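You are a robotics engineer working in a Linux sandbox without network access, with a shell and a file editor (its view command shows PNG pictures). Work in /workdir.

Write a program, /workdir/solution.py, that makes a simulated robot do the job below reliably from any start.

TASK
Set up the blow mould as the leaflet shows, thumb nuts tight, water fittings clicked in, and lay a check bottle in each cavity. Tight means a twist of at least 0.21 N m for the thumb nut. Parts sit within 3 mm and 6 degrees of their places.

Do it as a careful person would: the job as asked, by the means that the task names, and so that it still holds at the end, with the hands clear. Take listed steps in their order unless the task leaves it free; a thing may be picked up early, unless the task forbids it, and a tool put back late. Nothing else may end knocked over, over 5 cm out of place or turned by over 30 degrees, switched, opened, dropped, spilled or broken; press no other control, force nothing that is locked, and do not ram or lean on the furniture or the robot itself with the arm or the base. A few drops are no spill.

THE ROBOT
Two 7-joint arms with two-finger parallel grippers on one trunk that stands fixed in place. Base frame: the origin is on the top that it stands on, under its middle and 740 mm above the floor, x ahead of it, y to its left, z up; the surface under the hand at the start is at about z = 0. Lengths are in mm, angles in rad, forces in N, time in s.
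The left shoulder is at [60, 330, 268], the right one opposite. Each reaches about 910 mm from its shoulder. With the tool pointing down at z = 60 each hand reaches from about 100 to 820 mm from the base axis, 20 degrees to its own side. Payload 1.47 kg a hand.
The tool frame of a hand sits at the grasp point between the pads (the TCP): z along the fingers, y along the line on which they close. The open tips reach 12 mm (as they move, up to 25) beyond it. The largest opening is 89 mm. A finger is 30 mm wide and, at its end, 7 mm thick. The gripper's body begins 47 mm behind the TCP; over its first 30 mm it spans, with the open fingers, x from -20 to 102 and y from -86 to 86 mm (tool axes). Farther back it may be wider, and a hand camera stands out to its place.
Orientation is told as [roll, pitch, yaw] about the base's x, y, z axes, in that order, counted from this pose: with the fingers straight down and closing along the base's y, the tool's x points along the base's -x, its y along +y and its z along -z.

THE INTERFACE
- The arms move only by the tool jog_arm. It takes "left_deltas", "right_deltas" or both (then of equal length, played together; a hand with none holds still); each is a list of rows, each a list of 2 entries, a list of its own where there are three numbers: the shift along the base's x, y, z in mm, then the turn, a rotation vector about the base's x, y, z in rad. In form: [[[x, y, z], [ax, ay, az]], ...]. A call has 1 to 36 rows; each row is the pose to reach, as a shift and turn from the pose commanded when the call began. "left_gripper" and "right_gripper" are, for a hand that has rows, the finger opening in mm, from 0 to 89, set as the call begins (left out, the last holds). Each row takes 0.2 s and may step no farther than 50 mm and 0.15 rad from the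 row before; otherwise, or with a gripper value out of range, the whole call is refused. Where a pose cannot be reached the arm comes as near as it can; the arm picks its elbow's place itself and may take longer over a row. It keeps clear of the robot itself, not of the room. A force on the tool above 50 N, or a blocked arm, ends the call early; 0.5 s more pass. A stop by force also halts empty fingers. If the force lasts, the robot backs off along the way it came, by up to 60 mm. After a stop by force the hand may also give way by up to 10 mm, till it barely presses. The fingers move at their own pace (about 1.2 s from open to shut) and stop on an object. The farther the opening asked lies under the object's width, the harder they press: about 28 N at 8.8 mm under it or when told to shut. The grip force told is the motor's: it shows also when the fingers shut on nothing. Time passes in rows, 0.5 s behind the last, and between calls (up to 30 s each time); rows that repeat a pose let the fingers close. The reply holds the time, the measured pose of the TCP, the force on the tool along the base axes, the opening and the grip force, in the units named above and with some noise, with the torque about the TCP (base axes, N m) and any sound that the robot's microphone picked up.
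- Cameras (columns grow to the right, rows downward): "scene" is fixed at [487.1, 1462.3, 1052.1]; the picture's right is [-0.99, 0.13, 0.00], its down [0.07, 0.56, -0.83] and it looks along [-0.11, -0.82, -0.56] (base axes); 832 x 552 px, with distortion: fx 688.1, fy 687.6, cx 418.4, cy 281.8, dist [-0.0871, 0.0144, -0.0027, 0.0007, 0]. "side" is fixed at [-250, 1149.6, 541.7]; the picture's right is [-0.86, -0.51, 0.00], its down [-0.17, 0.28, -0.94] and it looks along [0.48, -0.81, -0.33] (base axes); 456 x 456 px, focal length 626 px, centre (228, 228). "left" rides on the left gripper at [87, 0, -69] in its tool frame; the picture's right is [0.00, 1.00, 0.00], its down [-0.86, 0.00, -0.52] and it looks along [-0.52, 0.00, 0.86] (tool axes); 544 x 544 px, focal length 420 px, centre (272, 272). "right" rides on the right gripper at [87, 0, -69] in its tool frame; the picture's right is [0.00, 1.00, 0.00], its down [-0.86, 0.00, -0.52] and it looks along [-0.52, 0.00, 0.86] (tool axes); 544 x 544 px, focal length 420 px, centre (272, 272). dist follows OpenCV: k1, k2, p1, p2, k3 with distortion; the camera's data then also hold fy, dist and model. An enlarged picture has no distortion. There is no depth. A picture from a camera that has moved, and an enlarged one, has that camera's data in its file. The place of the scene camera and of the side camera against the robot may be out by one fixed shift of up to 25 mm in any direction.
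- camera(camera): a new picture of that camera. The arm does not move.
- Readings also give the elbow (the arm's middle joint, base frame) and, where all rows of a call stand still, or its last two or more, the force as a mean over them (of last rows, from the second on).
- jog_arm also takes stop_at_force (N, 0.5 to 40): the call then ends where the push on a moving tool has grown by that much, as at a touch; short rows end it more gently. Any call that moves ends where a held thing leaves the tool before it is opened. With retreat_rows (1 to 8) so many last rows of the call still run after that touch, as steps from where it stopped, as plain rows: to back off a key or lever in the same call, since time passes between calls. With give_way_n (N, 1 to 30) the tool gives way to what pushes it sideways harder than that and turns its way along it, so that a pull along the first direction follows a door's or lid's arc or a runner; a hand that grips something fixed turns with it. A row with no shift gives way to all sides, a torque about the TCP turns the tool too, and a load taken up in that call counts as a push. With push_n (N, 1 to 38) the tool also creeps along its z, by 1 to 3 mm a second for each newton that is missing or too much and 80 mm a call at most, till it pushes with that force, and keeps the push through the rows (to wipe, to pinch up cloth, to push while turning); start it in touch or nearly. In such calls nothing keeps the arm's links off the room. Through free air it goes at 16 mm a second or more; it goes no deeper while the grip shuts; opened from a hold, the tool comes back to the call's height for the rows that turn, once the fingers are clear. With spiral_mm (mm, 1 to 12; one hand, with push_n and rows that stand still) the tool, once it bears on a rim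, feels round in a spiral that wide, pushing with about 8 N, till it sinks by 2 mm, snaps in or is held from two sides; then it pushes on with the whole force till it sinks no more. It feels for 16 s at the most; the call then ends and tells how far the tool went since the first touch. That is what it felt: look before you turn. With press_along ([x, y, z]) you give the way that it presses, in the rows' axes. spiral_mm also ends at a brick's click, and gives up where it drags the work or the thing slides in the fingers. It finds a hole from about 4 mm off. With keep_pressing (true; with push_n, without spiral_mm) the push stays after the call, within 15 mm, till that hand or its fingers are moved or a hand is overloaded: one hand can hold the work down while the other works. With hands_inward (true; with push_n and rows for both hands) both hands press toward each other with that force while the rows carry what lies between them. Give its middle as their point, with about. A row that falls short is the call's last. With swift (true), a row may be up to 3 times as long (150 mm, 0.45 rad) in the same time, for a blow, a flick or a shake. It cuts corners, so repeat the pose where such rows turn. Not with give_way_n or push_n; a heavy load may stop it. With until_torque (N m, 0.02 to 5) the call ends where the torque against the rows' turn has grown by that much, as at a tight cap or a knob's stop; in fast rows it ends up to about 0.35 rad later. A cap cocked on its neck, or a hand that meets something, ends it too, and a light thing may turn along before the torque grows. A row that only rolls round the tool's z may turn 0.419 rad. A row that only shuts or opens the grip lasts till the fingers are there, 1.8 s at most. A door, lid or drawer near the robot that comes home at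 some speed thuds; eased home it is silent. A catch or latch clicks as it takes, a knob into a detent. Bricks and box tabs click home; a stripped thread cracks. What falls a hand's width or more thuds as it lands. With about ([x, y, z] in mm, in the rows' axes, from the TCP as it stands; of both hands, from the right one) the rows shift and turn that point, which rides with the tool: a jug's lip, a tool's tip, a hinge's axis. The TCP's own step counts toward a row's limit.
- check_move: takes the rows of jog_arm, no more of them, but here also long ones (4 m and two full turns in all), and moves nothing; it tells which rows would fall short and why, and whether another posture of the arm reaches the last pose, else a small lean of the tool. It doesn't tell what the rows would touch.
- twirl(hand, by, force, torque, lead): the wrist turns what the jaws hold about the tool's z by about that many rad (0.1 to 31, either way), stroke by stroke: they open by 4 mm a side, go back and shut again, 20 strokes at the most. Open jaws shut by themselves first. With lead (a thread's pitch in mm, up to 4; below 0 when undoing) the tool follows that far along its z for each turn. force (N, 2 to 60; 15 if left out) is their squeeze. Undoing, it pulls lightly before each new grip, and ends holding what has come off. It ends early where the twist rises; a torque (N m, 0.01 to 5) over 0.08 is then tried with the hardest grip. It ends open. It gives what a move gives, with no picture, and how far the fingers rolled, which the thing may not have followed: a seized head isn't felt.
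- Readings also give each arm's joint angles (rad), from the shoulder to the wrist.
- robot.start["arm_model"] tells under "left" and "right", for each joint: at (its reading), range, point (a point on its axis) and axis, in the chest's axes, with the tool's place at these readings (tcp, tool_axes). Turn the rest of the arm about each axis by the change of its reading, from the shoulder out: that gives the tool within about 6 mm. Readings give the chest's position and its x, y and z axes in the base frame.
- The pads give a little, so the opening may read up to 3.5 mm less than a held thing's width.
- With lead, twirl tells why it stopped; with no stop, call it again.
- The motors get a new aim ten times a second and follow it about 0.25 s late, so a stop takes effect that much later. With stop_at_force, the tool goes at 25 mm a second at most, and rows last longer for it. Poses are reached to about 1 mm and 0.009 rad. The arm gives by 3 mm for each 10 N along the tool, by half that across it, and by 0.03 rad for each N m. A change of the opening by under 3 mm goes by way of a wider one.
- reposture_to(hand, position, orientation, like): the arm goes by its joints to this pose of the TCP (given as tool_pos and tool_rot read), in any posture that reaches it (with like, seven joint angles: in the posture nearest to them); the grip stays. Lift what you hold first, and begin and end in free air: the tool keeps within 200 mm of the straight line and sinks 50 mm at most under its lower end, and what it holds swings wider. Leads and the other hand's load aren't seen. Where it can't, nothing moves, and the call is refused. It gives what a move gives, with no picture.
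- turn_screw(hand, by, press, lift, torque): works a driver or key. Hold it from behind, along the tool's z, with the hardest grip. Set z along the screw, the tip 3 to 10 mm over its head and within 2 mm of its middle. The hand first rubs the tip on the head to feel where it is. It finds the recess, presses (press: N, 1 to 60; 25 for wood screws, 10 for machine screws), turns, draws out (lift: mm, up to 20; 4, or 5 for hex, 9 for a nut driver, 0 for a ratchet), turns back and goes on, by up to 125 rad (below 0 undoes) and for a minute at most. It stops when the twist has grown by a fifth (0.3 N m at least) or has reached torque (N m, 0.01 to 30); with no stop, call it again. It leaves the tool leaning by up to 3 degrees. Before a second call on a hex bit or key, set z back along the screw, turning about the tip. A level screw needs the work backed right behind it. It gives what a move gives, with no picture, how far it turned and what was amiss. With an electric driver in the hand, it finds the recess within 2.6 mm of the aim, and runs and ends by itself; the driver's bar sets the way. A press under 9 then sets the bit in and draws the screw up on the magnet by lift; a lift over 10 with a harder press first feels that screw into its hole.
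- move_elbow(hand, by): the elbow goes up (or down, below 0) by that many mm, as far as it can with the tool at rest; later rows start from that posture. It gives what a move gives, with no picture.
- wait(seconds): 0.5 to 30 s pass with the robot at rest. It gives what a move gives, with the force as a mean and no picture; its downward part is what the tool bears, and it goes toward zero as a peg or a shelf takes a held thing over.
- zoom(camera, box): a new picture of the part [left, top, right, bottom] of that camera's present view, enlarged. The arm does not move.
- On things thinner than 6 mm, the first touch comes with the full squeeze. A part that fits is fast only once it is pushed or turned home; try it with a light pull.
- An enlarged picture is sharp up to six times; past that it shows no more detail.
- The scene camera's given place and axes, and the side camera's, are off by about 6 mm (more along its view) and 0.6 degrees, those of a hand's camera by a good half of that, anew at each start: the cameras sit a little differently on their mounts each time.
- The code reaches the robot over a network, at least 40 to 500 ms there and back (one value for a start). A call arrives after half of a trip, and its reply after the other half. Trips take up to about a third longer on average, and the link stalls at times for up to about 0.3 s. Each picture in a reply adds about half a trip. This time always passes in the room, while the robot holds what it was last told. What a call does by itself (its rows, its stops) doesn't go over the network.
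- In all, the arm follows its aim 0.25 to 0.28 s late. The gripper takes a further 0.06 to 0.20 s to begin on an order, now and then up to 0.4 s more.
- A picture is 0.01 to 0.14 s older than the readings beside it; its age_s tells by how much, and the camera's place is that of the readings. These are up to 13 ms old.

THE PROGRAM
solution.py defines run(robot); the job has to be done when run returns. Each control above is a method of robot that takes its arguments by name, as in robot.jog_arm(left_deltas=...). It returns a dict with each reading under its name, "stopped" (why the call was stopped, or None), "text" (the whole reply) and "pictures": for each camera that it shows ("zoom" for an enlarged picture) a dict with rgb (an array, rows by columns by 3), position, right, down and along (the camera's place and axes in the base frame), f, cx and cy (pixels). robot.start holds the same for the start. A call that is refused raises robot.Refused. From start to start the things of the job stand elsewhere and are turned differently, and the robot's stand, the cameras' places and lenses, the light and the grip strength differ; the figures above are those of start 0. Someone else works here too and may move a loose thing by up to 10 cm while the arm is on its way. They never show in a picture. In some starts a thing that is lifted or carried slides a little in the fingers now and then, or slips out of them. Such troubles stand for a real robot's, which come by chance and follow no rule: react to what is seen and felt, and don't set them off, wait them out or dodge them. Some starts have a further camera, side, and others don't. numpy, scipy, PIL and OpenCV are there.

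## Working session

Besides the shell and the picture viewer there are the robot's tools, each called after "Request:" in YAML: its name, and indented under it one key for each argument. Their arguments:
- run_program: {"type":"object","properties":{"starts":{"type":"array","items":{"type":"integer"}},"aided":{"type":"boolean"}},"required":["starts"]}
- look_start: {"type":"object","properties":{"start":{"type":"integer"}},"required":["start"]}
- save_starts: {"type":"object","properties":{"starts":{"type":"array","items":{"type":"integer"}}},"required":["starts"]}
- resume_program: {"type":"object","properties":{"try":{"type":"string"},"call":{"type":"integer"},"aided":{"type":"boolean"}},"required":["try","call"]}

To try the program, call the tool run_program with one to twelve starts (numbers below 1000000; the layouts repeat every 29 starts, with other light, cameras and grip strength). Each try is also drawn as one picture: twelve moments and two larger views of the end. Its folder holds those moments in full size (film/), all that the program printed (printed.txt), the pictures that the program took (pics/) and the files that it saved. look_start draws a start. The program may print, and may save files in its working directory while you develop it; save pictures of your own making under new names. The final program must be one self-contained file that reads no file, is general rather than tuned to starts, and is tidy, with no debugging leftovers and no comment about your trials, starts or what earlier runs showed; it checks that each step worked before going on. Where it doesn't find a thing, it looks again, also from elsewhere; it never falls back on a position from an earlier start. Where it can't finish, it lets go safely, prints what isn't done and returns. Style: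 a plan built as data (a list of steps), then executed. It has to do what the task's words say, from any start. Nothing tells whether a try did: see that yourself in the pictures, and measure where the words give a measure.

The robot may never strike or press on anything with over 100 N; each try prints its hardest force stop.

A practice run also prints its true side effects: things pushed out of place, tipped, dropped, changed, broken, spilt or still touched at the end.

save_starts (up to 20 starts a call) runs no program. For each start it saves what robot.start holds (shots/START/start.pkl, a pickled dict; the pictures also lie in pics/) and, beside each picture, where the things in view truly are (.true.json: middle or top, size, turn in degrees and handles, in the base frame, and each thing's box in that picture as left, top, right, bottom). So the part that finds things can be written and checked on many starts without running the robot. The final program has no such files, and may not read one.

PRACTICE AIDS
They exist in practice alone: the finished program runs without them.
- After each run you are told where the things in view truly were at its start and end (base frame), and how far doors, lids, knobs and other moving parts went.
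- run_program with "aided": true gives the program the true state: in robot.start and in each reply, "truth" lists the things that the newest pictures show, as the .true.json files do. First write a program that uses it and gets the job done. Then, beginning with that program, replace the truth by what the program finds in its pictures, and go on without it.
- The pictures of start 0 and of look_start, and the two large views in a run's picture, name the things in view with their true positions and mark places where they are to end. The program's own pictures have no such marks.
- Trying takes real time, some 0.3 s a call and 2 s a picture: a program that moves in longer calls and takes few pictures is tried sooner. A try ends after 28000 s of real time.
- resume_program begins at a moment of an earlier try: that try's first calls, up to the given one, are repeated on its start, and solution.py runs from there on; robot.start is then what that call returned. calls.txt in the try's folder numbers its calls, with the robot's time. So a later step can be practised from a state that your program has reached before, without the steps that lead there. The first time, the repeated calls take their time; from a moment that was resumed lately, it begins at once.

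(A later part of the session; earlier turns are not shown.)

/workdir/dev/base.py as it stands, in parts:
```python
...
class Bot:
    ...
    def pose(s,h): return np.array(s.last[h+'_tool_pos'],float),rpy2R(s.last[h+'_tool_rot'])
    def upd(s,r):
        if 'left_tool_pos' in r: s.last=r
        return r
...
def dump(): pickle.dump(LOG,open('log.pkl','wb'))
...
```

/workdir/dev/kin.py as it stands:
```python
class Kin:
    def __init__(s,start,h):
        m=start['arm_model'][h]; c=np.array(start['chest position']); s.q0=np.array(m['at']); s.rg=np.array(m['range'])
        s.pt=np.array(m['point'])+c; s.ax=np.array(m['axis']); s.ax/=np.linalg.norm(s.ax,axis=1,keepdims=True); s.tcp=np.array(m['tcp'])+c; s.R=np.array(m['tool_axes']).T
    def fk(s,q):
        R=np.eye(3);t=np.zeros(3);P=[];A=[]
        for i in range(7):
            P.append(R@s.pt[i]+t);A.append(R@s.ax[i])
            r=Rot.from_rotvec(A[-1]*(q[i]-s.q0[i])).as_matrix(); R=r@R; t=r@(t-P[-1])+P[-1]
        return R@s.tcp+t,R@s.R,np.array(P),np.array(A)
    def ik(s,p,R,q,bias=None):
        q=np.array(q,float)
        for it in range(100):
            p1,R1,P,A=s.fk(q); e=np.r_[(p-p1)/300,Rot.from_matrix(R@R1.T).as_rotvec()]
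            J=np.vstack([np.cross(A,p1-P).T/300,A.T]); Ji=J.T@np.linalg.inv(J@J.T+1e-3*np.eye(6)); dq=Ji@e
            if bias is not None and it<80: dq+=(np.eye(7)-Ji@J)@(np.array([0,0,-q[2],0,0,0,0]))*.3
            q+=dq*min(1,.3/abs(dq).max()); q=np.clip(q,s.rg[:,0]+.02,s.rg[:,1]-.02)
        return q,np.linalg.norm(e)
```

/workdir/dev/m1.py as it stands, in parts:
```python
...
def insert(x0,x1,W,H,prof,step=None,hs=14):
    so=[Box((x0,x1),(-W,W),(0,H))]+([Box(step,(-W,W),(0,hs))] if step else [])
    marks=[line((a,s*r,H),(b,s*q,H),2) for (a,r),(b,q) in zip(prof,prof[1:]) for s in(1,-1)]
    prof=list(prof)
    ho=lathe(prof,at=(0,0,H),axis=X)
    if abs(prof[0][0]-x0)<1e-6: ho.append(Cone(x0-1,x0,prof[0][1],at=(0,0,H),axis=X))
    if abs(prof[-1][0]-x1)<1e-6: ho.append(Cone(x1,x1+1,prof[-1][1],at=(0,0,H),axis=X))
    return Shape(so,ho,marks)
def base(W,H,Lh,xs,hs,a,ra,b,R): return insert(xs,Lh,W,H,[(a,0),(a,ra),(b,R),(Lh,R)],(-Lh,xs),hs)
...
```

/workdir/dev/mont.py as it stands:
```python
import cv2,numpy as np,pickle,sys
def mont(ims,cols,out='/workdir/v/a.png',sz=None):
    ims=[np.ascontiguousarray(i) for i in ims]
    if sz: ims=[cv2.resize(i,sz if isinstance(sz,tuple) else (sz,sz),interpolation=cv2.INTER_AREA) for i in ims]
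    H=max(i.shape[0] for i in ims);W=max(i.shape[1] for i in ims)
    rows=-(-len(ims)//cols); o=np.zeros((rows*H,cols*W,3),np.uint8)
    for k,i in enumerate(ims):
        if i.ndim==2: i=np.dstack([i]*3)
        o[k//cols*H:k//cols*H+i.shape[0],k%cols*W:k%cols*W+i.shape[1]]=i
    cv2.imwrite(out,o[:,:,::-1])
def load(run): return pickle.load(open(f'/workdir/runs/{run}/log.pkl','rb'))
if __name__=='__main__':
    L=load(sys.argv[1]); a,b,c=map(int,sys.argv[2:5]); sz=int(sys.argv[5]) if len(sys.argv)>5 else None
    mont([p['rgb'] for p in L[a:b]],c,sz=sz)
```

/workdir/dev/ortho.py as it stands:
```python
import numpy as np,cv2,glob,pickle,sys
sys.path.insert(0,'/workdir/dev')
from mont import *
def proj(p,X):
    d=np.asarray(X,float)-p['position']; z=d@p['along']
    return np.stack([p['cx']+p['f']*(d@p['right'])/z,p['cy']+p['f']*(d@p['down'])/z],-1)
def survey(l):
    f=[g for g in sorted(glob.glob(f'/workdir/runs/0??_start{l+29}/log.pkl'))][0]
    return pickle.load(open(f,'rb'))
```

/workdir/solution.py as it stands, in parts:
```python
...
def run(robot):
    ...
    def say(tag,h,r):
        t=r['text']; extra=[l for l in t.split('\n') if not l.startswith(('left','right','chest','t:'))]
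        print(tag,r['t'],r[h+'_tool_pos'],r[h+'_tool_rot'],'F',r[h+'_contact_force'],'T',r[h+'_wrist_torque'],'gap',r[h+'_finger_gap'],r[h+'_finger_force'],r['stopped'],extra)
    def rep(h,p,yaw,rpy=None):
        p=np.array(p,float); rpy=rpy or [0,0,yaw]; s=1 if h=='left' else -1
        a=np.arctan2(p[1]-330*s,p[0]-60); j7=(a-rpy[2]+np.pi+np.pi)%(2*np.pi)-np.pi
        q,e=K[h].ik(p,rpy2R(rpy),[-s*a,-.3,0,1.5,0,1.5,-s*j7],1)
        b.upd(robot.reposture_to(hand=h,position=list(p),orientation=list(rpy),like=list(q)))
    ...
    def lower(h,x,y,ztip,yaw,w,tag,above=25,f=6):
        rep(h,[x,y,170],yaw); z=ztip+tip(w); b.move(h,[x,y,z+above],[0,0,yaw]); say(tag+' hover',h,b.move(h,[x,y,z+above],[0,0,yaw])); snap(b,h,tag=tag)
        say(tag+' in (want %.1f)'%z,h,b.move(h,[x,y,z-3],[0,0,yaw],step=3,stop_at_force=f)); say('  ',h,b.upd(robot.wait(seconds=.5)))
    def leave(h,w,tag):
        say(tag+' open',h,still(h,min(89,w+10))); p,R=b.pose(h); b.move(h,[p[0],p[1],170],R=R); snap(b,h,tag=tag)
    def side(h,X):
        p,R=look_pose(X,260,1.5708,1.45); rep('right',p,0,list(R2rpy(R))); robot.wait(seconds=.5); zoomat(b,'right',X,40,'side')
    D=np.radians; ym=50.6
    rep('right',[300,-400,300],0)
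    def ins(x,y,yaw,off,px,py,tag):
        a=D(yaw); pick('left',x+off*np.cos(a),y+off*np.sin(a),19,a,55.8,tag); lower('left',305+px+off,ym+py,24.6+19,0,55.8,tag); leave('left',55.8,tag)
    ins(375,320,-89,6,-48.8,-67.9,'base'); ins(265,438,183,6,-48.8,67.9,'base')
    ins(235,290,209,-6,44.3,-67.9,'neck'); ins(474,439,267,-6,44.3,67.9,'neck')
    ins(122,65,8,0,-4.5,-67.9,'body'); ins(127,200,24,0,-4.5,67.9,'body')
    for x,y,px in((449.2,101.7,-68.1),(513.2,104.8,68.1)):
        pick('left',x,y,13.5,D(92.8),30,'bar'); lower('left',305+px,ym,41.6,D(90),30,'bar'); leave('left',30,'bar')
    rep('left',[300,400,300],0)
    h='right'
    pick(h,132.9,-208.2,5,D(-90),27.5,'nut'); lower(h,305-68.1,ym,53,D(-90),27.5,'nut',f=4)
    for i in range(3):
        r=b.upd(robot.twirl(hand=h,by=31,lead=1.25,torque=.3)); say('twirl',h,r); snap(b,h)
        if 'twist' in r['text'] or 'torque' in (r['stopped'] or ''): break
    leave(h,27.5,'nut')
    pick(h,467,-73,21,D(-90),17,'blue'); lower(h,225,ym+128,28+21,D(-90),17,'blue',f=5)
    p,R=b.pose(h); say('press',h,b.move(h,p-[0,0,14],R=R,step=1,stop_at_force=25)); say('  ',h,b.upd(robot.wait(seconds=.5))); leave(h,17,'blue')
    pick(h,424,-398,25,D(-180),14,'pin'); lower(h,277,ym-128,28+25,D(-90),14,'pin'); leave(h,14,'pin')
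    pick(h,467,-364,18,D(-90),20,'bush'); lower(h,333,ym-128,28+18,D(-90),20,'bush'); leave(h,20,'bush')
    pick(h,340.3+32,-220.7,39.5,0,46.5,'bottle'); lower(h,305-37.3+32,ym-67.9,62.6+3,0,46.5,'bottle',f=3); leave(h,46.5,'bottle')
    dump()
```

```bash
cd /workdir; sed -e "s/stopped in row \([0-9]*\) ([a-z ]*): the force on the tool changed by as much as was asked; the commanded pose now lies on the row's line, as far along as the tool got/TOUCH\1/g" runs/014_start0/printed.txt | grep -v -e ' down ' -e ' open ' -e '^   ' -e hover | sed -e 's/\[0.0, -\?0.00[0-9], /[/' | cut -c1-330 | head -60
```

```text
base shut 21.0 [375.3, 314.5, 41.4] [0.0, 0.0, -1.546] F [0.9, 0.2, 1.1] T [0.03, 0.13, 0.0] gap 56.1 27.5 None []
base lifted 25.5 [374.9, 314.0, 169.8] [0.005, 0.0, -1.553] F [-0.7, -0.2, -4.3] T [-0.01, 0.01, 0.0] gap 56.1 27.8 None []
base in (want 65.3) 37.1 [262.9, -17.7, 65.4] [0.003] F [-0.2, -0.3, -1.8] T [-0.06, -0.04, 0.0] gap 56.1 28.1 TOUCH10 ["TOUCH10"]
base shut 53.7 [259.6, 437.8, 41.5] [-0.007, 0.0, -3.088] F [-0.8, -0.1, 0.7] T [-0.06, 0.02, 0.02] gap 56.3 28.3 None []
base lifted 58.1 [258.7, 438.1, 169.8] [0.004, 0.002, -3.088] F [0.3, -0.1, -4.1] T [-0.04, -0.02, 0.01] gap 56.3 27.7 None []
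base in (want 65.3) 67.6 [262.2, 117.6, 65.7] [-0.002, -0.002, 0.0] F [0.4, 1.2, -2.9] T [-0.03, 0.01, -0.05] gap 56.3 28.3 TOUCH10 ["TOUCH10"]
neck shut 86.8 [241.1, 293.3, 40.6] [-2.629] F [1.4, 0.5, -0.1] T [0.07, 0.0, -0.03] gap 55.9 28.0 None []
neck lifted 91.2 [240.0, 291.6, 170.0] [0.002, -0.007, -2.639] F [0.6, -0.4, -4.4] T [0.01, -0.02, 0.02] gap 55.9 27.7 None []
neck in (want 65.3) 101.4 [343.5, -17.1, 86.0] [0.0, 0.0, 0.0] F [0.5, -0.1, -3.6] T [0.03, -0.02, 0.0] gap 55.9 27.7 TOUCH4 ["TOUCH4"]
neck shut 119.8 [475.2, 445.3, 40.2] [-0.002, -0.005, -1.625] F [0.9, -0.4, -0.2] T [0.02, -0.07, 0.01] gap 56.0 28.0 None []
neck lifted 124.1 [473.9, 445.5, 169.8] [-0.003, 0.002, -1.625] F [0.3, -1.0, -5.1] T [0.04, -0.03, -0.02] gap 56.0 27.9 None []
neck in (want 65.3) 135.7 [342.4, 117.7, 62.6] [0.005, -0.002, -0.005] F [-0.7, 0.2, 0.3] T [-0.01, 0.0, 0.03] gap 0.0 22.4 None []
body shut 151.5 [122.1, 64.2, 40.4] [-0.002, -0.005, 0.14] F [-0.5, 0.4, -0.6] T [-0.01, -0.04, 0.04] gap 55.9 27.4 None []
body lifted 156.0 [121.8, 65.1, 169.9] [0.0, 0.0, 0.138] F [1.4, -0.4, -1.3] T [-0.02, 0.02, 0.0] gap 55.9 27.3 None []
body in (want 65.3) 163.3 [301.6, -18.3, 87.9] [-0.007, 0.002, 0.0] F [0.5, -0.3, -1.0] T [0.01, -0.01, 0.0] gap 55.9 28.3 TOUCH3 ["TOUCH3"]
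body shut 179.0 [128.6, 198.0, 85.6] [0.009, -0.003, 0.419] F [-0.3, -0.6, 0.4] T [-0.04, 0.01, 0.03] gap 0.1 21.4 None []
body lifted 183.2 [126.9, 199.5, 170.0] [0.421] F [0.3, -0.2, -0.3] T [-0.01, 0.0, -0.04] gap 0.1 22.0 None []
body in (want 65.3) 192.4 [300.4, 118.7, 62.6] [-0.003, 0.0, -0.002] F [-0.4, -0.4, 0.3] T [0.0, -0.01, 0.0] gap 0.1 22.6 None []
bar shut 208.8 [449.5, 101.6, 37.9] [-0.003, -0.002, 1.612] F [0.5, -0.9, 0.9] T [0.01, -0.01, -0.02] gap 29.9 28.6 None []
bar lifted 213.2 [449.7, 102.0, 169.7] [0.003, -0.002, 1.62] F [0.1, -0.4, -4.2] T [0.01, 0.0, -0.01] gap 29.9 27.7 None []
bar in (want 66.3) 219.8 [238.2, 50.3, 87.1] [-0.003, 0.005, 1.576] F [-0.8, -0.1, -3.3] T [0.06, -0.02, 0.02] gap 29.9 28.0 TOUCH4 ["TOUCH4"]
bar shut 235.6 [513.8, 104.7, 38.3] [0.0, 0.0, 1.62] F [-0.9, -0.4, 0.8] T [0.0, 0.03, 0.01] gap 30.2 27.7 None []
bar lifted 239.9 [512.8, 105.1, 170.1] [0.0, 0.0, 1.62] F [0.5, -0.8, -4.1] T [0.02, 0.0, 0.01] gap 30.2 28.4 None []
bar in (want 66.3) 247.7 [373.6, 50.1, 66.5] [0.004, 0.0, 1.575] F [0.4, 0.7, -4.0] T [-0.01, -0.03, 0.0] gap 30.2 28.2 TOUCH10 ["TOUCH10"]
nut shut 269.9 [134.4, -205.8, 91.3] [-0.005, -0.01, -1.572] F [0.1, 0.3, 0.3] T [0.02, 0.0, 0.0] gap 0.1 22.1 None []
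nut lifted 273.8 [132.5, -208.5, 170.9] [-0.002, 0.003, -1.571] F [0.1, 0.6, -0.5] T [0.0, -0.01, -0.01] gap 0.1 22.3 None []
nut in (want 77.8) 282.8 [237.2, 50.1, 82.3] [-1.571] F [0.1, 0.9, 0.2] T [-0.01, -0.01, -0.01] gap 0.1 21.9 TOUCH10 ["TOUCH10"]
twirl 286.4 [237.2, 50.1, 82.3] [-1.571] F [0.0, -0.5, 0.9] T [-0.01, 0.03, 0.01] gap 0.1 22.0 the jaws are shut, and hold nothing ['fingers rolled: 0.0', 'strokes: 0', 'stopped: the jaws are shut, and hold nothing']
twirl 289.1 [237.2, 50.1, 82.3] [-1.571] F [0.2, -0.5, 0.0] T [0.03, -0.02, 0.02] gap 0.1 21.7 the jaws are shut, and hold nothing ['fingers rolled: 0.0', 'strokes: 0', 'stopped: the jaws are shut, and hold nothing']
twirl 291.8 [237.2, 50.1, 82.3] [-1.571] F [-0.2, -0.2, 0.8] T [0.0, 0.02, 0.02] gap 0.1 22.9 the jaws are shut, and hold nothing ['fingers rolled: 0.0', 'strokes: 0', 'stopped: the jaws are shut, and hold nothing']
blue shut 307.0 [467.2, -73.2, 46.6] [-0.002, -0.007, -1.569] F [-0.1, 0.1, 0.6] T [0.02, 0.03, -0.02] gap 16.8 28.1 None []
blue lifted 311.3 [466.3, -72.3, 169.4] [0.0, 0.0, -1.578] F [0.6, 0.0, -0.9] T [-0.02, -0.01, 0.03] gap 16.8 28.2 None []
blue in (want 74.0) 319.0 [225.2, 177.7, 82.0] [0.002, 0.002, -1.571] F [0.3, 0.5, -3.0] T [0.03, -0.03, 0.03] gap 16.8 28.1 TOUCH8 ["TOUCH8"]
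press 323.9 [225.8, 181.0, 79.4] [-1.569] F [-4.3, -4.1, 16.5] T [-0.17, 0.17, -0.03] gap 16.8 27.7 None []
pin shut 341.8 [424.1, -397.8, 50.4] [0.005, 0.005, -3.135] F [-0.9, 0.8, -0.4] T [-0.02, -0.01, -0.01] gap 14.0 28.1 None []
pin lifted 346.0 [423.5, -397.4, 170.1] [-0.002, 0.002, 3.14] F [0.0, 1.1, 0.2] T [0.01, -0.02, -0.01] gap 14.0 27.9 None []
pin in (want 78.0) 354.6 [277.1, -77.1, 77.4] [-1.574] F [-0.7, -0.9, 0.8] T [-0.01, 0.02, 0.01] gap 14.0 28.2 TOUCH10 ["TOUCH10"]
bush shut 370.7 [467.5, -364.4, 43.1] [0.007, -0.003, -1.566] F [-0.1, -0.1, -0.2] T [0.03, -0.02, 0.01] gap 20.0 28.1 None []
bush lifted 375.1 [466.4, -363.0, 170.4] [-0.004, -0.001, -1.574] F [-0.6, -0.7, -1.2] T [-0.03, -0.01, 0.02] gap 20.0 28.2 None []
bush in (want 71.0) 382.6 [333.1, -77.1, 83.1] [0.002, -0.004, -1.572] F [-0.2, -0.2, 0.0] T [0.0, -0.04, 0.02] gap 20.0 27.8 TOUCH7 ["TOUCH7"]
bottle shut 399.0 [371.8, -221.4, 63.2] [-0.002, 0.0, -0.001] F [0.0, -0.3, 0.4] T [0.01, -0.04, -0.02] gap 46.8 27.0 None []
bottle lifted 403.3 [371.6, -220.8, 170.6] [0.003, 0.0, -0.003] F [-1.0, 0.1, 0.2] T [-0.01, 0.02, -0.04] gap 46.8 27.3 None []
bottle in (want 88.7) 410.2 [301.4, -17.4, 120.7] [0.0] F [0.9, -0.6, 1.9] T [-0.03, -0.04, 0.02] gap 46.8 26.7 TOUCH2 ["TOUCH2"]
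```

View /workdir/runs/014_start0/film.png

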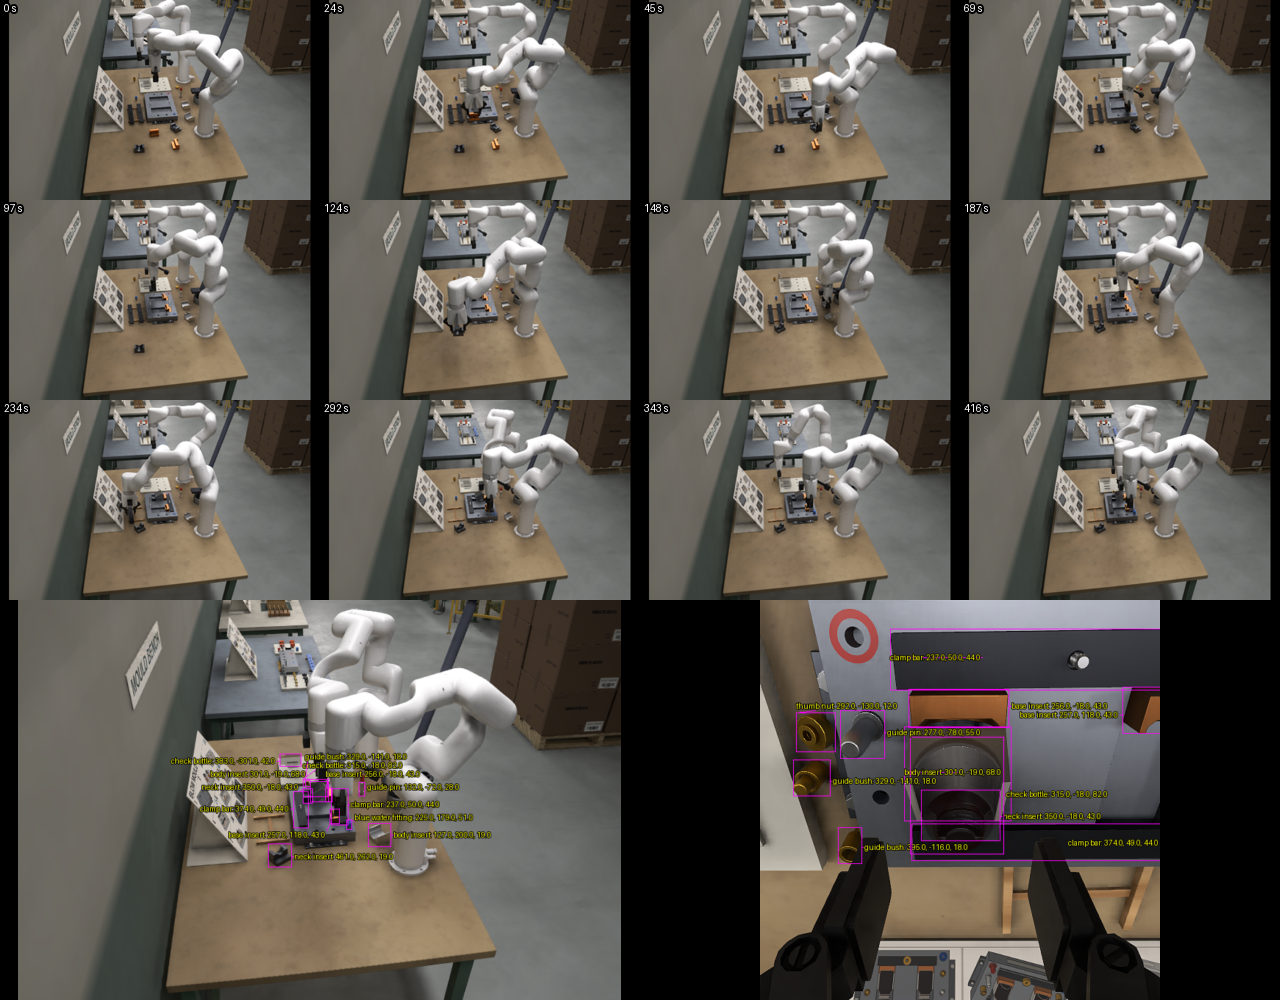

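```bash
cd /workdir; sed -e "s/stopped in row \([0-9]*\) ([a-z ]*): the force on the tool changed by as much as was asked; the commanded pose now lies on the row's line, as far along as the tool got/TOUCH\1/g" runs/014_start0/printed.txt | grep -n -A1 -e 'body down' -e 'nut down' -e 'blue hover' -e 'blue in' -e press -e 'neck hover' -e 'body hover' -e 'blue open'| cut -c1-420; python - <<'E'
import sys; sys.path.insert(0,'dev')
from mont import *
L=load('014_start0'); print([(i,p['tag']) for i,p in enumerate(L)])
mont([(255*(L[i]['rgb']/255.)**.7).astype(np.uint8) for i in (0,1,6,7,9,12,13,19,30,31,32,34,36,37,39,40)],4,sz=400)
E
```

```text
21:neck hover 99.4 [343.8, -16.5, 90.3] [-0.002, 0.0, 0.0] F [-0.3, 0.6, -5.4] T [0.01, 0.02, 0.0] gap 55.9 27.8 None []
22-neck in (want 65.3) 101.4 [343.5, -17.1, 86.0] [0.0, 0.0, 0.0] F [0.5, -0.1, -3.6] T [0.03, -0.02, 0.0] gap 55.9 27.7 TOUCH4 ["TOUCH4"]
--
29:neck hover 132.5 [343.8, 118.9, 89.8] [-0.009, -0.003, 0.007] F [0.1, -0.5, 0.0] T [0.02, -0.02, 0.02] gap 0.0 22.8 None []
30-neck in (want 65.3) 135.7 [342.4, 117.7, 62.6] [0.005, -0.002, -0.005] F [-0.7, 0.2, 0.3] T [-0.01, 0.0, 0.03] gap 0.0 22.4 None []
--
33:body down 148.1 [122.0, 65.0, 41.5] [0.0, 0.004, 0.14] F [0.3, -0.7, 0.1] T [-0.04, 0.0, 0.01] gap 69.1 0.0 None []
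34-body shut 151.5 [122.1, 64.2, 40.4] [-0.002, -0.005, 0.14] F [-0.5, 0.4, -0.6] T [-0.01, -0.04, 0.04] gap 55.9 27.4 None []
--
37:body hover 161.4 [302.3, -18.4, 92.1] [-0.007, 0.002, 0.002] F [3.9, -1.2, 9.6] T [-0.03, 0.18, -0.01] gap 55.9 27.7 None []
38-body in (want 65.3) 163.3 [301.6, -18.3, 87.9] [-0.007, 0.002, 0.0] F [0.5, -0.3, -1.0] T [0.01, -0.01, 0.0] gap 55.9 28.3 TOUCH3 ["TOUCH3"]
--
41:body down 176.1 [128.6, 199.1, 88.4] [0.002, 0.0, 0.419] F [-0.1, -0.4, -0.1] T [-0.02, 0.02, 0.0] gap 69.9 0.2 None []
42-body shut 179.0 [128.6, 198.0, 85.6] [0.009, -0.003, 0.419] F [-0.3, -0.6, 0.4] T [-0.04, 0.01, 0.03] gap 0.1 21.4 None []
--
45:body hover 189.1 [300.9, 117.3, 89.9] [-0.005, -0.007, 0.004] F [0.4, 0.2, 0.0] T [0.04, 0.01, 0.02] gap 0.1 22.2 None []
46-body in (want 65.3) 192.4 [300.4, 118.7, 62.6] [-0.003, 0.0, -0.002] F [-0.4, -0.4, 0.3] T [0.0, -0.01, 0.0] gap 0.1 22.6 None []
--
65:nut down 267.0 [133.8, -205.8, 94.4] [-0.005, -0.002, -1.571] F [0.2, 0.3, 0.9] T [-0.02, 0.0, 0.01] gap 41.3 0.0 None []
66-nut shut 269.9 [134.4, -205.8, 91.3] [-0.005, -0.01, -1.572] F [0.1, 0.3, 0.3] T [0.02, 0.0, 0.0] gap 0.1 22.1 None []
--
80:blue hover 316.2 [225.9, 178.6, 99.7] [0.003, 0.002, -1.571] F [-0.4, 0.2, -0.8] T [0.0, 0.01, 0.0] gap 16.8 28.0 None []
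81:blue in (want 74.0) 319.0 [225.2, 177.7, 82.0] [0.002, 0.002, -1.571] F [0.3, 0.5, -3.0] T [0.03, -0.03, 0.03] gap 16.8 28.1 TOUCH8 ["TOUCH8"]
82-   320.3 [225.2, 177.8, 82.0] [0.002, 0.0, -1.571] F [0.4, 0.4, -3.8] T [0.02, 0.01, 0.01] gap 16.8 28.7 None []
83:press 323.9 [225.8, 181.0, 79.4] [0.0, 0.007, -1.569] F [-4.3, -4.1, 16.5] T [-0.17, 0.17, -0.03] gap 16.8 27.7 None []
84-   325.2 [225.7, 181.0, 79.3] [0.0, 0.007, -1.569] F [-3.8, -4.5, 14.4] T [-0.14, 0.17, -0.01] gap 16.8 27.7 None []
85:blue open 327.3 [225.7, 180.8, 79.3] [-0.002, 0.009, -1.569] F [0.6, -0.1, 0.1] T [-0.01, -0.01, -0.02] gap 26.3 0.1 None []
86-pin down 338.9 [425.2, -398.1, 49.4] [-0.005, -0.004, 3.14] F [-0.5, -1.2, 0.1] T [-0.01, -0.02, 0.01] gap 27.8 0.0 None []
[(0, 'base'), (1, 'base'), (2, 'base'), (3, 'base'), (4, 'base'), (5, 'base'), (6, 'neck'), (7, 'neck'), (8, 'neck'), (9, 'neck'), (10, 'neck'), (11, 'neck'), (12, 'body'), (13, 'body'), (14, 'body'), (15, 'body'), (16, 'body'), (17, 'body'), (18, 'bar'), (19, 'bar'), (20, 'bar'), (21, 'bar'), (22, 'bar'), (23, 'bar'), (24, 'nut'), (25, 'nut'), (26, ''), (27, ''), (28, ''), (29, 'nut'), (30, 'blue'), (31, 'blue'), (32, 'blue'), (33, 'pin'), (34, 'pin'), (35, 'pin'), (36, 'bush'), (37, 'bush'), (38, 'bush'), (39, 'bottle'), (40, 'bottle'), (41, 'bottle')]
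```

View /workdir/v/a.png

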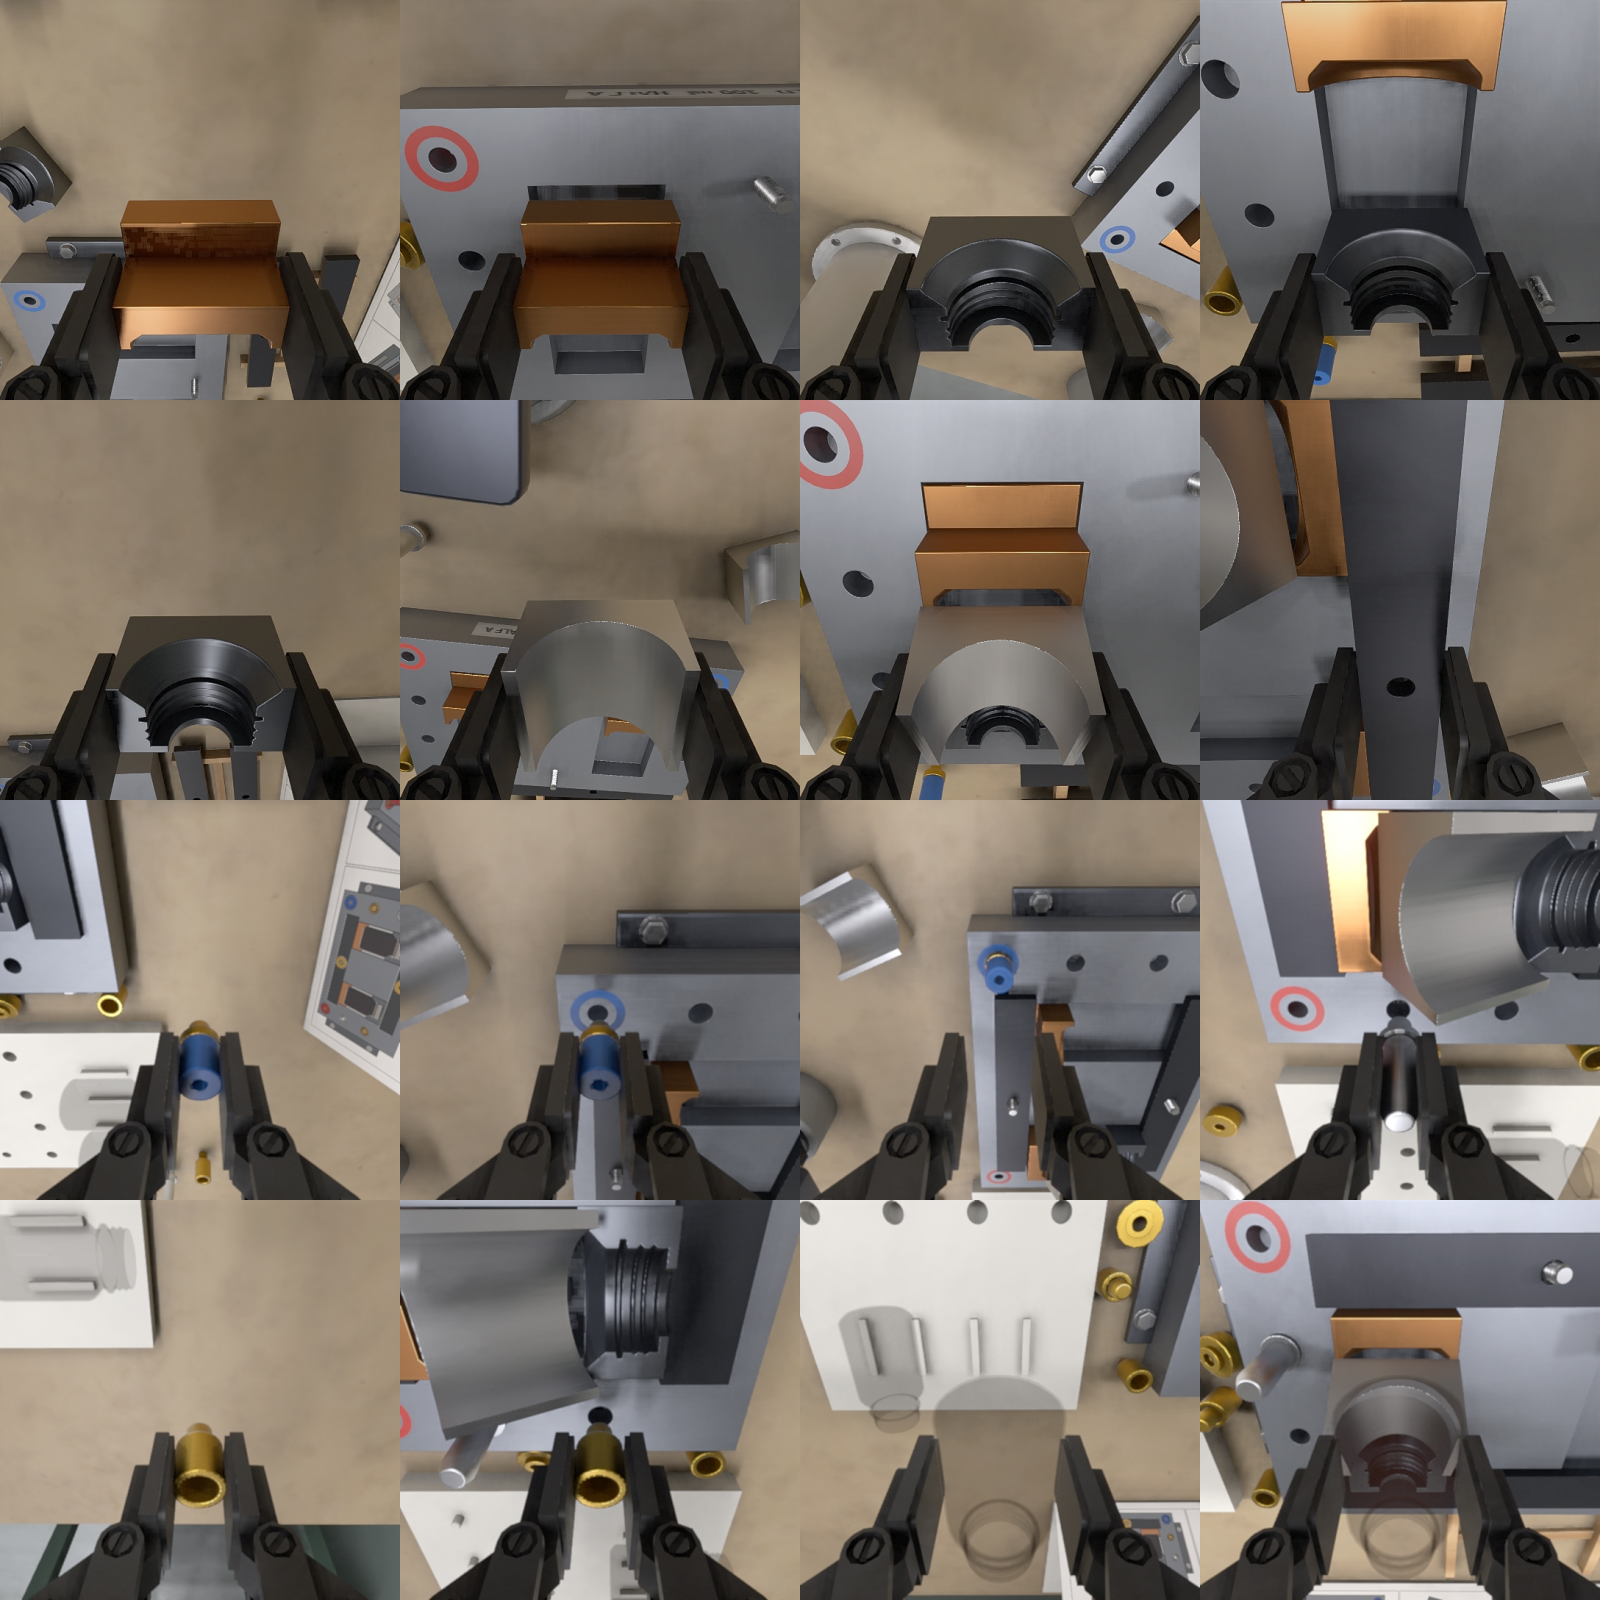

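```bash
cd /workdir; grep -n -e '319.0' -e '320.3' -e '323.9' runs/014_start0/calls.txt; python - <<'E'
s=open('solution.py').read()
i=s.index("    rep('right',[300,-400,300],0)")
s=s[:i]+'''    h='right'
    p,R=b.pose(h); print(robot.check_move(right_deltas=[[[0,0,-14],[0,0,0]]])['text'])
    for i in range(8):
        say('step',h,b.upd(robot.jog_arm(right_deltas=[[[0,0,-2],[0,0,0]]]*3)))
    say('up',h,b.upd(robot.jog_arm(right_deltas=[[[0,0,8],[0,0,0]]]*3)))
    for i in range(4):
        say('pull',h,b.upd(robot.jog_arm(right_deltas=[[[0,0,1.5],[0,0,0]]]*3)))
    say('push',h,b.upd(robot.jog_arm(right_deltas=[[[0,0,0],[0,0,0]]]*12,push_n=30)))
    leave(h,17,'blue')
    rep(h,[300,-100,200],-1.57)
    dump()
'''
open('solution.py','w').write(s)
E
```

```text
194:194 319.0 s jog_arm
195:195 320.3 s wait
196:196 323.9 s jog_arm
```

Request:
resume_program:
  try: "runs/014_start0"
  call: 195
  aided: true

```text
start 0: the program ran to its end; ended at 349 s after 19 calls; force stops 0; side effects: none; picture: runs/015_start0/film.png
truly, at the start (base frame, mm): base insert middle [375.0, 320.0, 19.0], turned -179.0 degrees; base insert middle [265.0, 438.0, 19.0], turned 93.0 degrees; body insert middle [122.0, 65.0, 19.0], turned -82.0 degrees; body insert middle [127.0, 200.0, 19.0], turned -66.0 degrees; neck insert middle [235.0, 290.0, 19.0], turned 119.0 degrees; neck insert middle [474.0, 439.0, 19.0], turned 177.0 degrees; clamp bar middle [449.0, 101.0, 16.0], turned -87.0 degrees; guide pin middle [132.0, -72.0, 28.0], turned 15.0 degrees; guide bush middle [395.0, -116.0, 18.0], turned 48.0 degrees; check bottle middle [383.0, -221.0, 42.0], turned -90.0 degrees; clamp bar middle [513.0, 104.0, 16.0], turned -87.0 degrees; guide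 pin middle [424.0, -398.0, 28.0], turned 158.0 degrees; guide bush middle [467.0, -364.0, 18.0], turned -88.0 degrees; check bottle middle [383.0, -301.0, 42.0], turned -90.0 degrees; blue water fitting middle [467.0, -73.0, 18.0], turned 152.0 degrees; thumb nut middle [133.0, -208.0, 7.0], turned -129.0 degrees
truly, at the end (base frame, mm): base insert middle [256.0, -18.0, 43.0], turned -90.0 degrees; base insert middle [256.0, 118.0, 43.0], turned -90.0 degrees; body insert middle [300.0, -15.0, 51.0], turned -90.0 degrees; body insert middle [127.0, 200.0, 19.0], turned -66.0 degrees; neck insert middle [350.0, -18.0, 43.0], turned -90.0 degrees; neck insert middle [459.0, 266.0, 19.0], turned 12.0 degrees; clamp bar middle [238.0, 50.0, 44.0], turned -90.0 degrees; guide pin middle [132.0, -72.0, 28.0], turned 15.0 degrees; guide bush middle [395.0, -116.0, 18.0], turned 48.0 degrees; check bottle middle [383.0, -221.0, 42.0], turned -90.0 degrees; clamp bar middle [374.0, 49.0, 44.0], turned -90.0 degrees; guide pin middle [424.0, -398.0, 28.0], turned 158.0 degrees; guide bush middle [467.0, -364.0, 18.0], turned -88.0 degrees; check bottle middle [383.0, -301.0, 42.0], turned -90.0 degrees; thumb nut middle [292.0, -130.0, 12.0], turned 87.0 degrees; blue water fitting middle [225.0, 179.0, 48.0], turned 146.0 degrees
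every row is in reach
step 322.7 [225.4, 178.1, 81.5] [-0.002, -0.003, -1.571] F [-1.6, -2.4, 0.1] T [-0.08, 0.07, 0.01] gap 16.7 27.6 None []
step 324.1 [225.4, 178.3, 81.4] [-0.002, -0.003, -1.571] F [-3.7, -4.2, 4.6] T [-0.2, 0.13, 0.0] gap 16.7 28.2 None []
step 325.5 [225.4, 179.0, 80.4] [-0.002, -0.003, -1.571] F [-3.5, -3.9, 7.1] T [-0.15, 0.14, -0.01] gap 16.7 27.5 None []
step 326.9 [225.4, 179.4, 79.9] [-0.002, 0.0, -1.57] F [-2.8, -3.9, 8.4] T [-0.19, 0.14, -0.01] gap 16.7 28.4 None []
step 328.3 [225.2, 180.0, 79.5] [-0.002, 0.0, -1.57] F [-3.0, -3.9, 9.8] T [-0.18, 0.16, 0.04] gap 16.7 27.6 None []
step 329.7 [225.1, 180.5, 79.0] [0.0, 0.001, -1.57] F [-4.0, -5.8, 13.6] T [-0.22, 0.16, -0.01] gap 16.7 28.0 None []
step 331.1 [225.3, 180.8, 78.3] [0.0, 0.001, -1.57] F [-4.4, -6.1, 14.4] T [-0.18, 0.16, -0.01] gap 16.7 28.1 None []
step 332.5 [225.3, 181.1, 78.0] [0.0, 0.005, -1.569] F [-4.6, -5.7, 17.2] T [-0.17, 0.18, 0.02] gap 16.7 27.6 None []
up 333.9 [225.3, 180.9, 78.0] [0.0, 0.009, -1.571] F [-2.5, 1.4, 3.1] T [0.08, 0.08, 0.0] gap 16.7 27.8 None []
pull 335.3 [225.2, 180.5, 78.1] [0.0, 0.009, -1.571] F [-0.8, 2.7, -0.4] T [0.18, 0.01, -0.02] gap 16.7 27.8 None []
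pull 336.7 [225.3, 180.3, 78.5] [0.0, 0.007, -1.571] F [-1.4, 2.8, -1.3] T [0.19, 0.03, -0.04] gap 16.7 27.4 None []
pull 338.0 [225.2, 180.1, 78.6] [0.0, 0.007, -1.571] F [-1.4, 3.6, -3.6] T [0.2, 0.07, 0.01] gap 16.7 28.1 None []
pull 339.5 [225.1, 179.7, 79.2] [0.0, 0.004, -1.571] F [-0.8, 2.9, -3.7] T [0.15, 0.04, -0.01] gap 16.7 27.5 None []
push 342.7 [225.1, 182.6, 69.4] [0.0, 0.007, -1.569] F [-7.2, -10.9, 29.0] T [-0.3, 0.23, -0.02] gap 16.7 27.7 None ['heard: snap']
blue open 344.7 [225.1, 182.4, 69.6] [-0.002, 0.007, -1.571] F [-0.5, 0.2, 0.1] T [-0.01, -0.02, 0.02] gap 26.6 0.0 None []
```

```bash
cd /workdir
python - <<'E'
import sys; sys.path.insert(0,'dev')
from ortho import *
S=survey(3); print([(p['hand'],np.round(p['position']).tolist(),np.round(p['down'],2).tolist()) for p in S])
ims=[]
for l,i in ((3,6),(4,5),(7,7),(12,5),(14,2),(16,1),(19,6),(21,5),(25,3),(26,7),(27,4),(8,0)):
    ims.append(survey(l)[i]['rgb'])
mont(ims,4,sz=460)
E
```

```text
[('left', [350.0, 132.0, 501.0], [1.0, -0.0, -0.0]), ('right', [349.0, -398.0, 501.0], [1.0, -0.0, -0.0]), ('left', [350.0, -74.0, 498.0], [1.0, -0.0, 0.0]), ('right', [352.0, -598.0, 502.0], [1.0, 0.0, -0.0]), ('left', [349.0, 53.0, 477.0], [0.95, 0.0, -0.3]), ('right', [350.0, -528.0, 478.0], [0.95, -0.0, -0.3]), ('left', [372.0, 182.0, 498.0], [1.0, -0.0, 0.1]), ('right', [373.0, -396.0, 497.0], [1.0, 0.0, 0.1])]
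```

View /workdir/v/a.png

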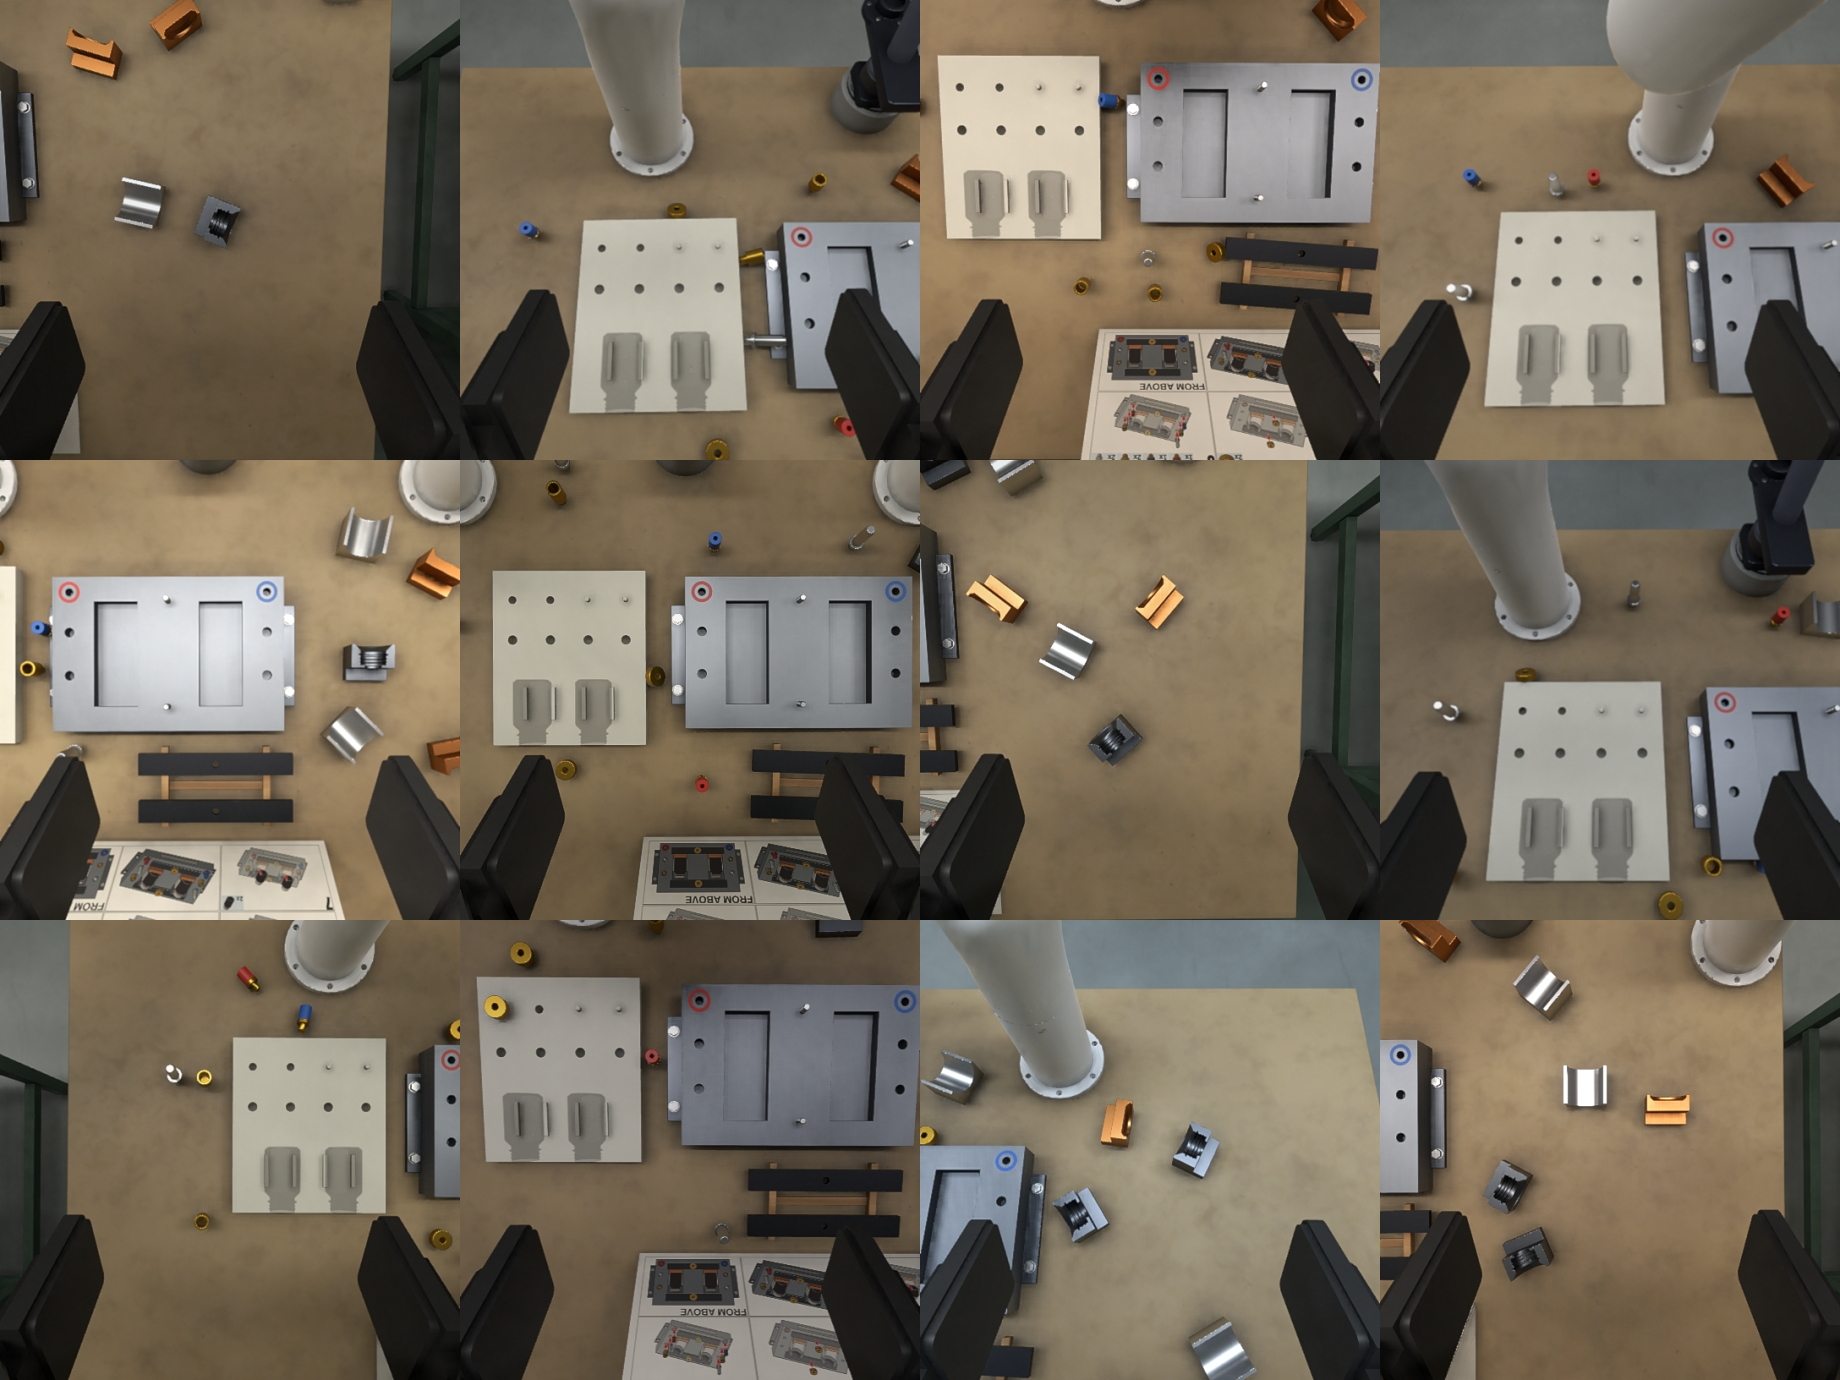

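```bash
cd /workdir; cat > solution.py <<'E'
exec(open('/workdir/dev/base.py').read()); exec(open('/workdir/dev/kin.py').read())
np.set_printoptions(precision=1,suppress=True,linewidth=200)
def run(robot):
    b=Bot(robot); h='left'
    cmd=np.array([330.,60,200]); r=robot.reposture_to(hand=h,position=list(cmd),orientation=[0,0,1.0]); 
    def show(t,r): print(t,np.array(r['left_tool_pos'])-cmd,(np.array(r['left_tool_rot'])-[0,0,1])*1000,'t',r['t'])
    show('rep',r)
    for i in range(2): show('wait',robot.wait(seconds=.5))
    for i in range(3): show('still',robot.jog_arm(left_deltas=[[[0,0,0],[0,0,0]]]))
    def j(d,n=1,hold=0,**k):
        d=np.array(d,float); r=robot.jog_arm(left_deltas=[[list(d*min(1,(i+1)/n)),[0,0,0]] for i in range(n+hold)],**k); cmd[:]+=d; return r
    for i in range(3): show('x.3',j([.3,0,0]))
    for i in range(3): show('y-.5',j([0,-.5,0]))
    for i in range(3): show('z-3',j([0,0,-3]))
    for i in range(2): show('z-20',j([0,0,-20],2)); show(' wait',robot.wait(seconds=.5))
    for i in range(2): show('z+20 hold',j([0,0,20],2,2)); show(' wait',robot.wait(seconds=.5))
    for i in range(3): show('z-20 guard',j([0,0,-20],5,stop_at_force=5))
    for i in range(2):
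        r=robot.reposture_to(hand=h,position=list(cmd),orientation=[0,0,1.0]); show('rep',r)
E
```

```text
(no output)
```

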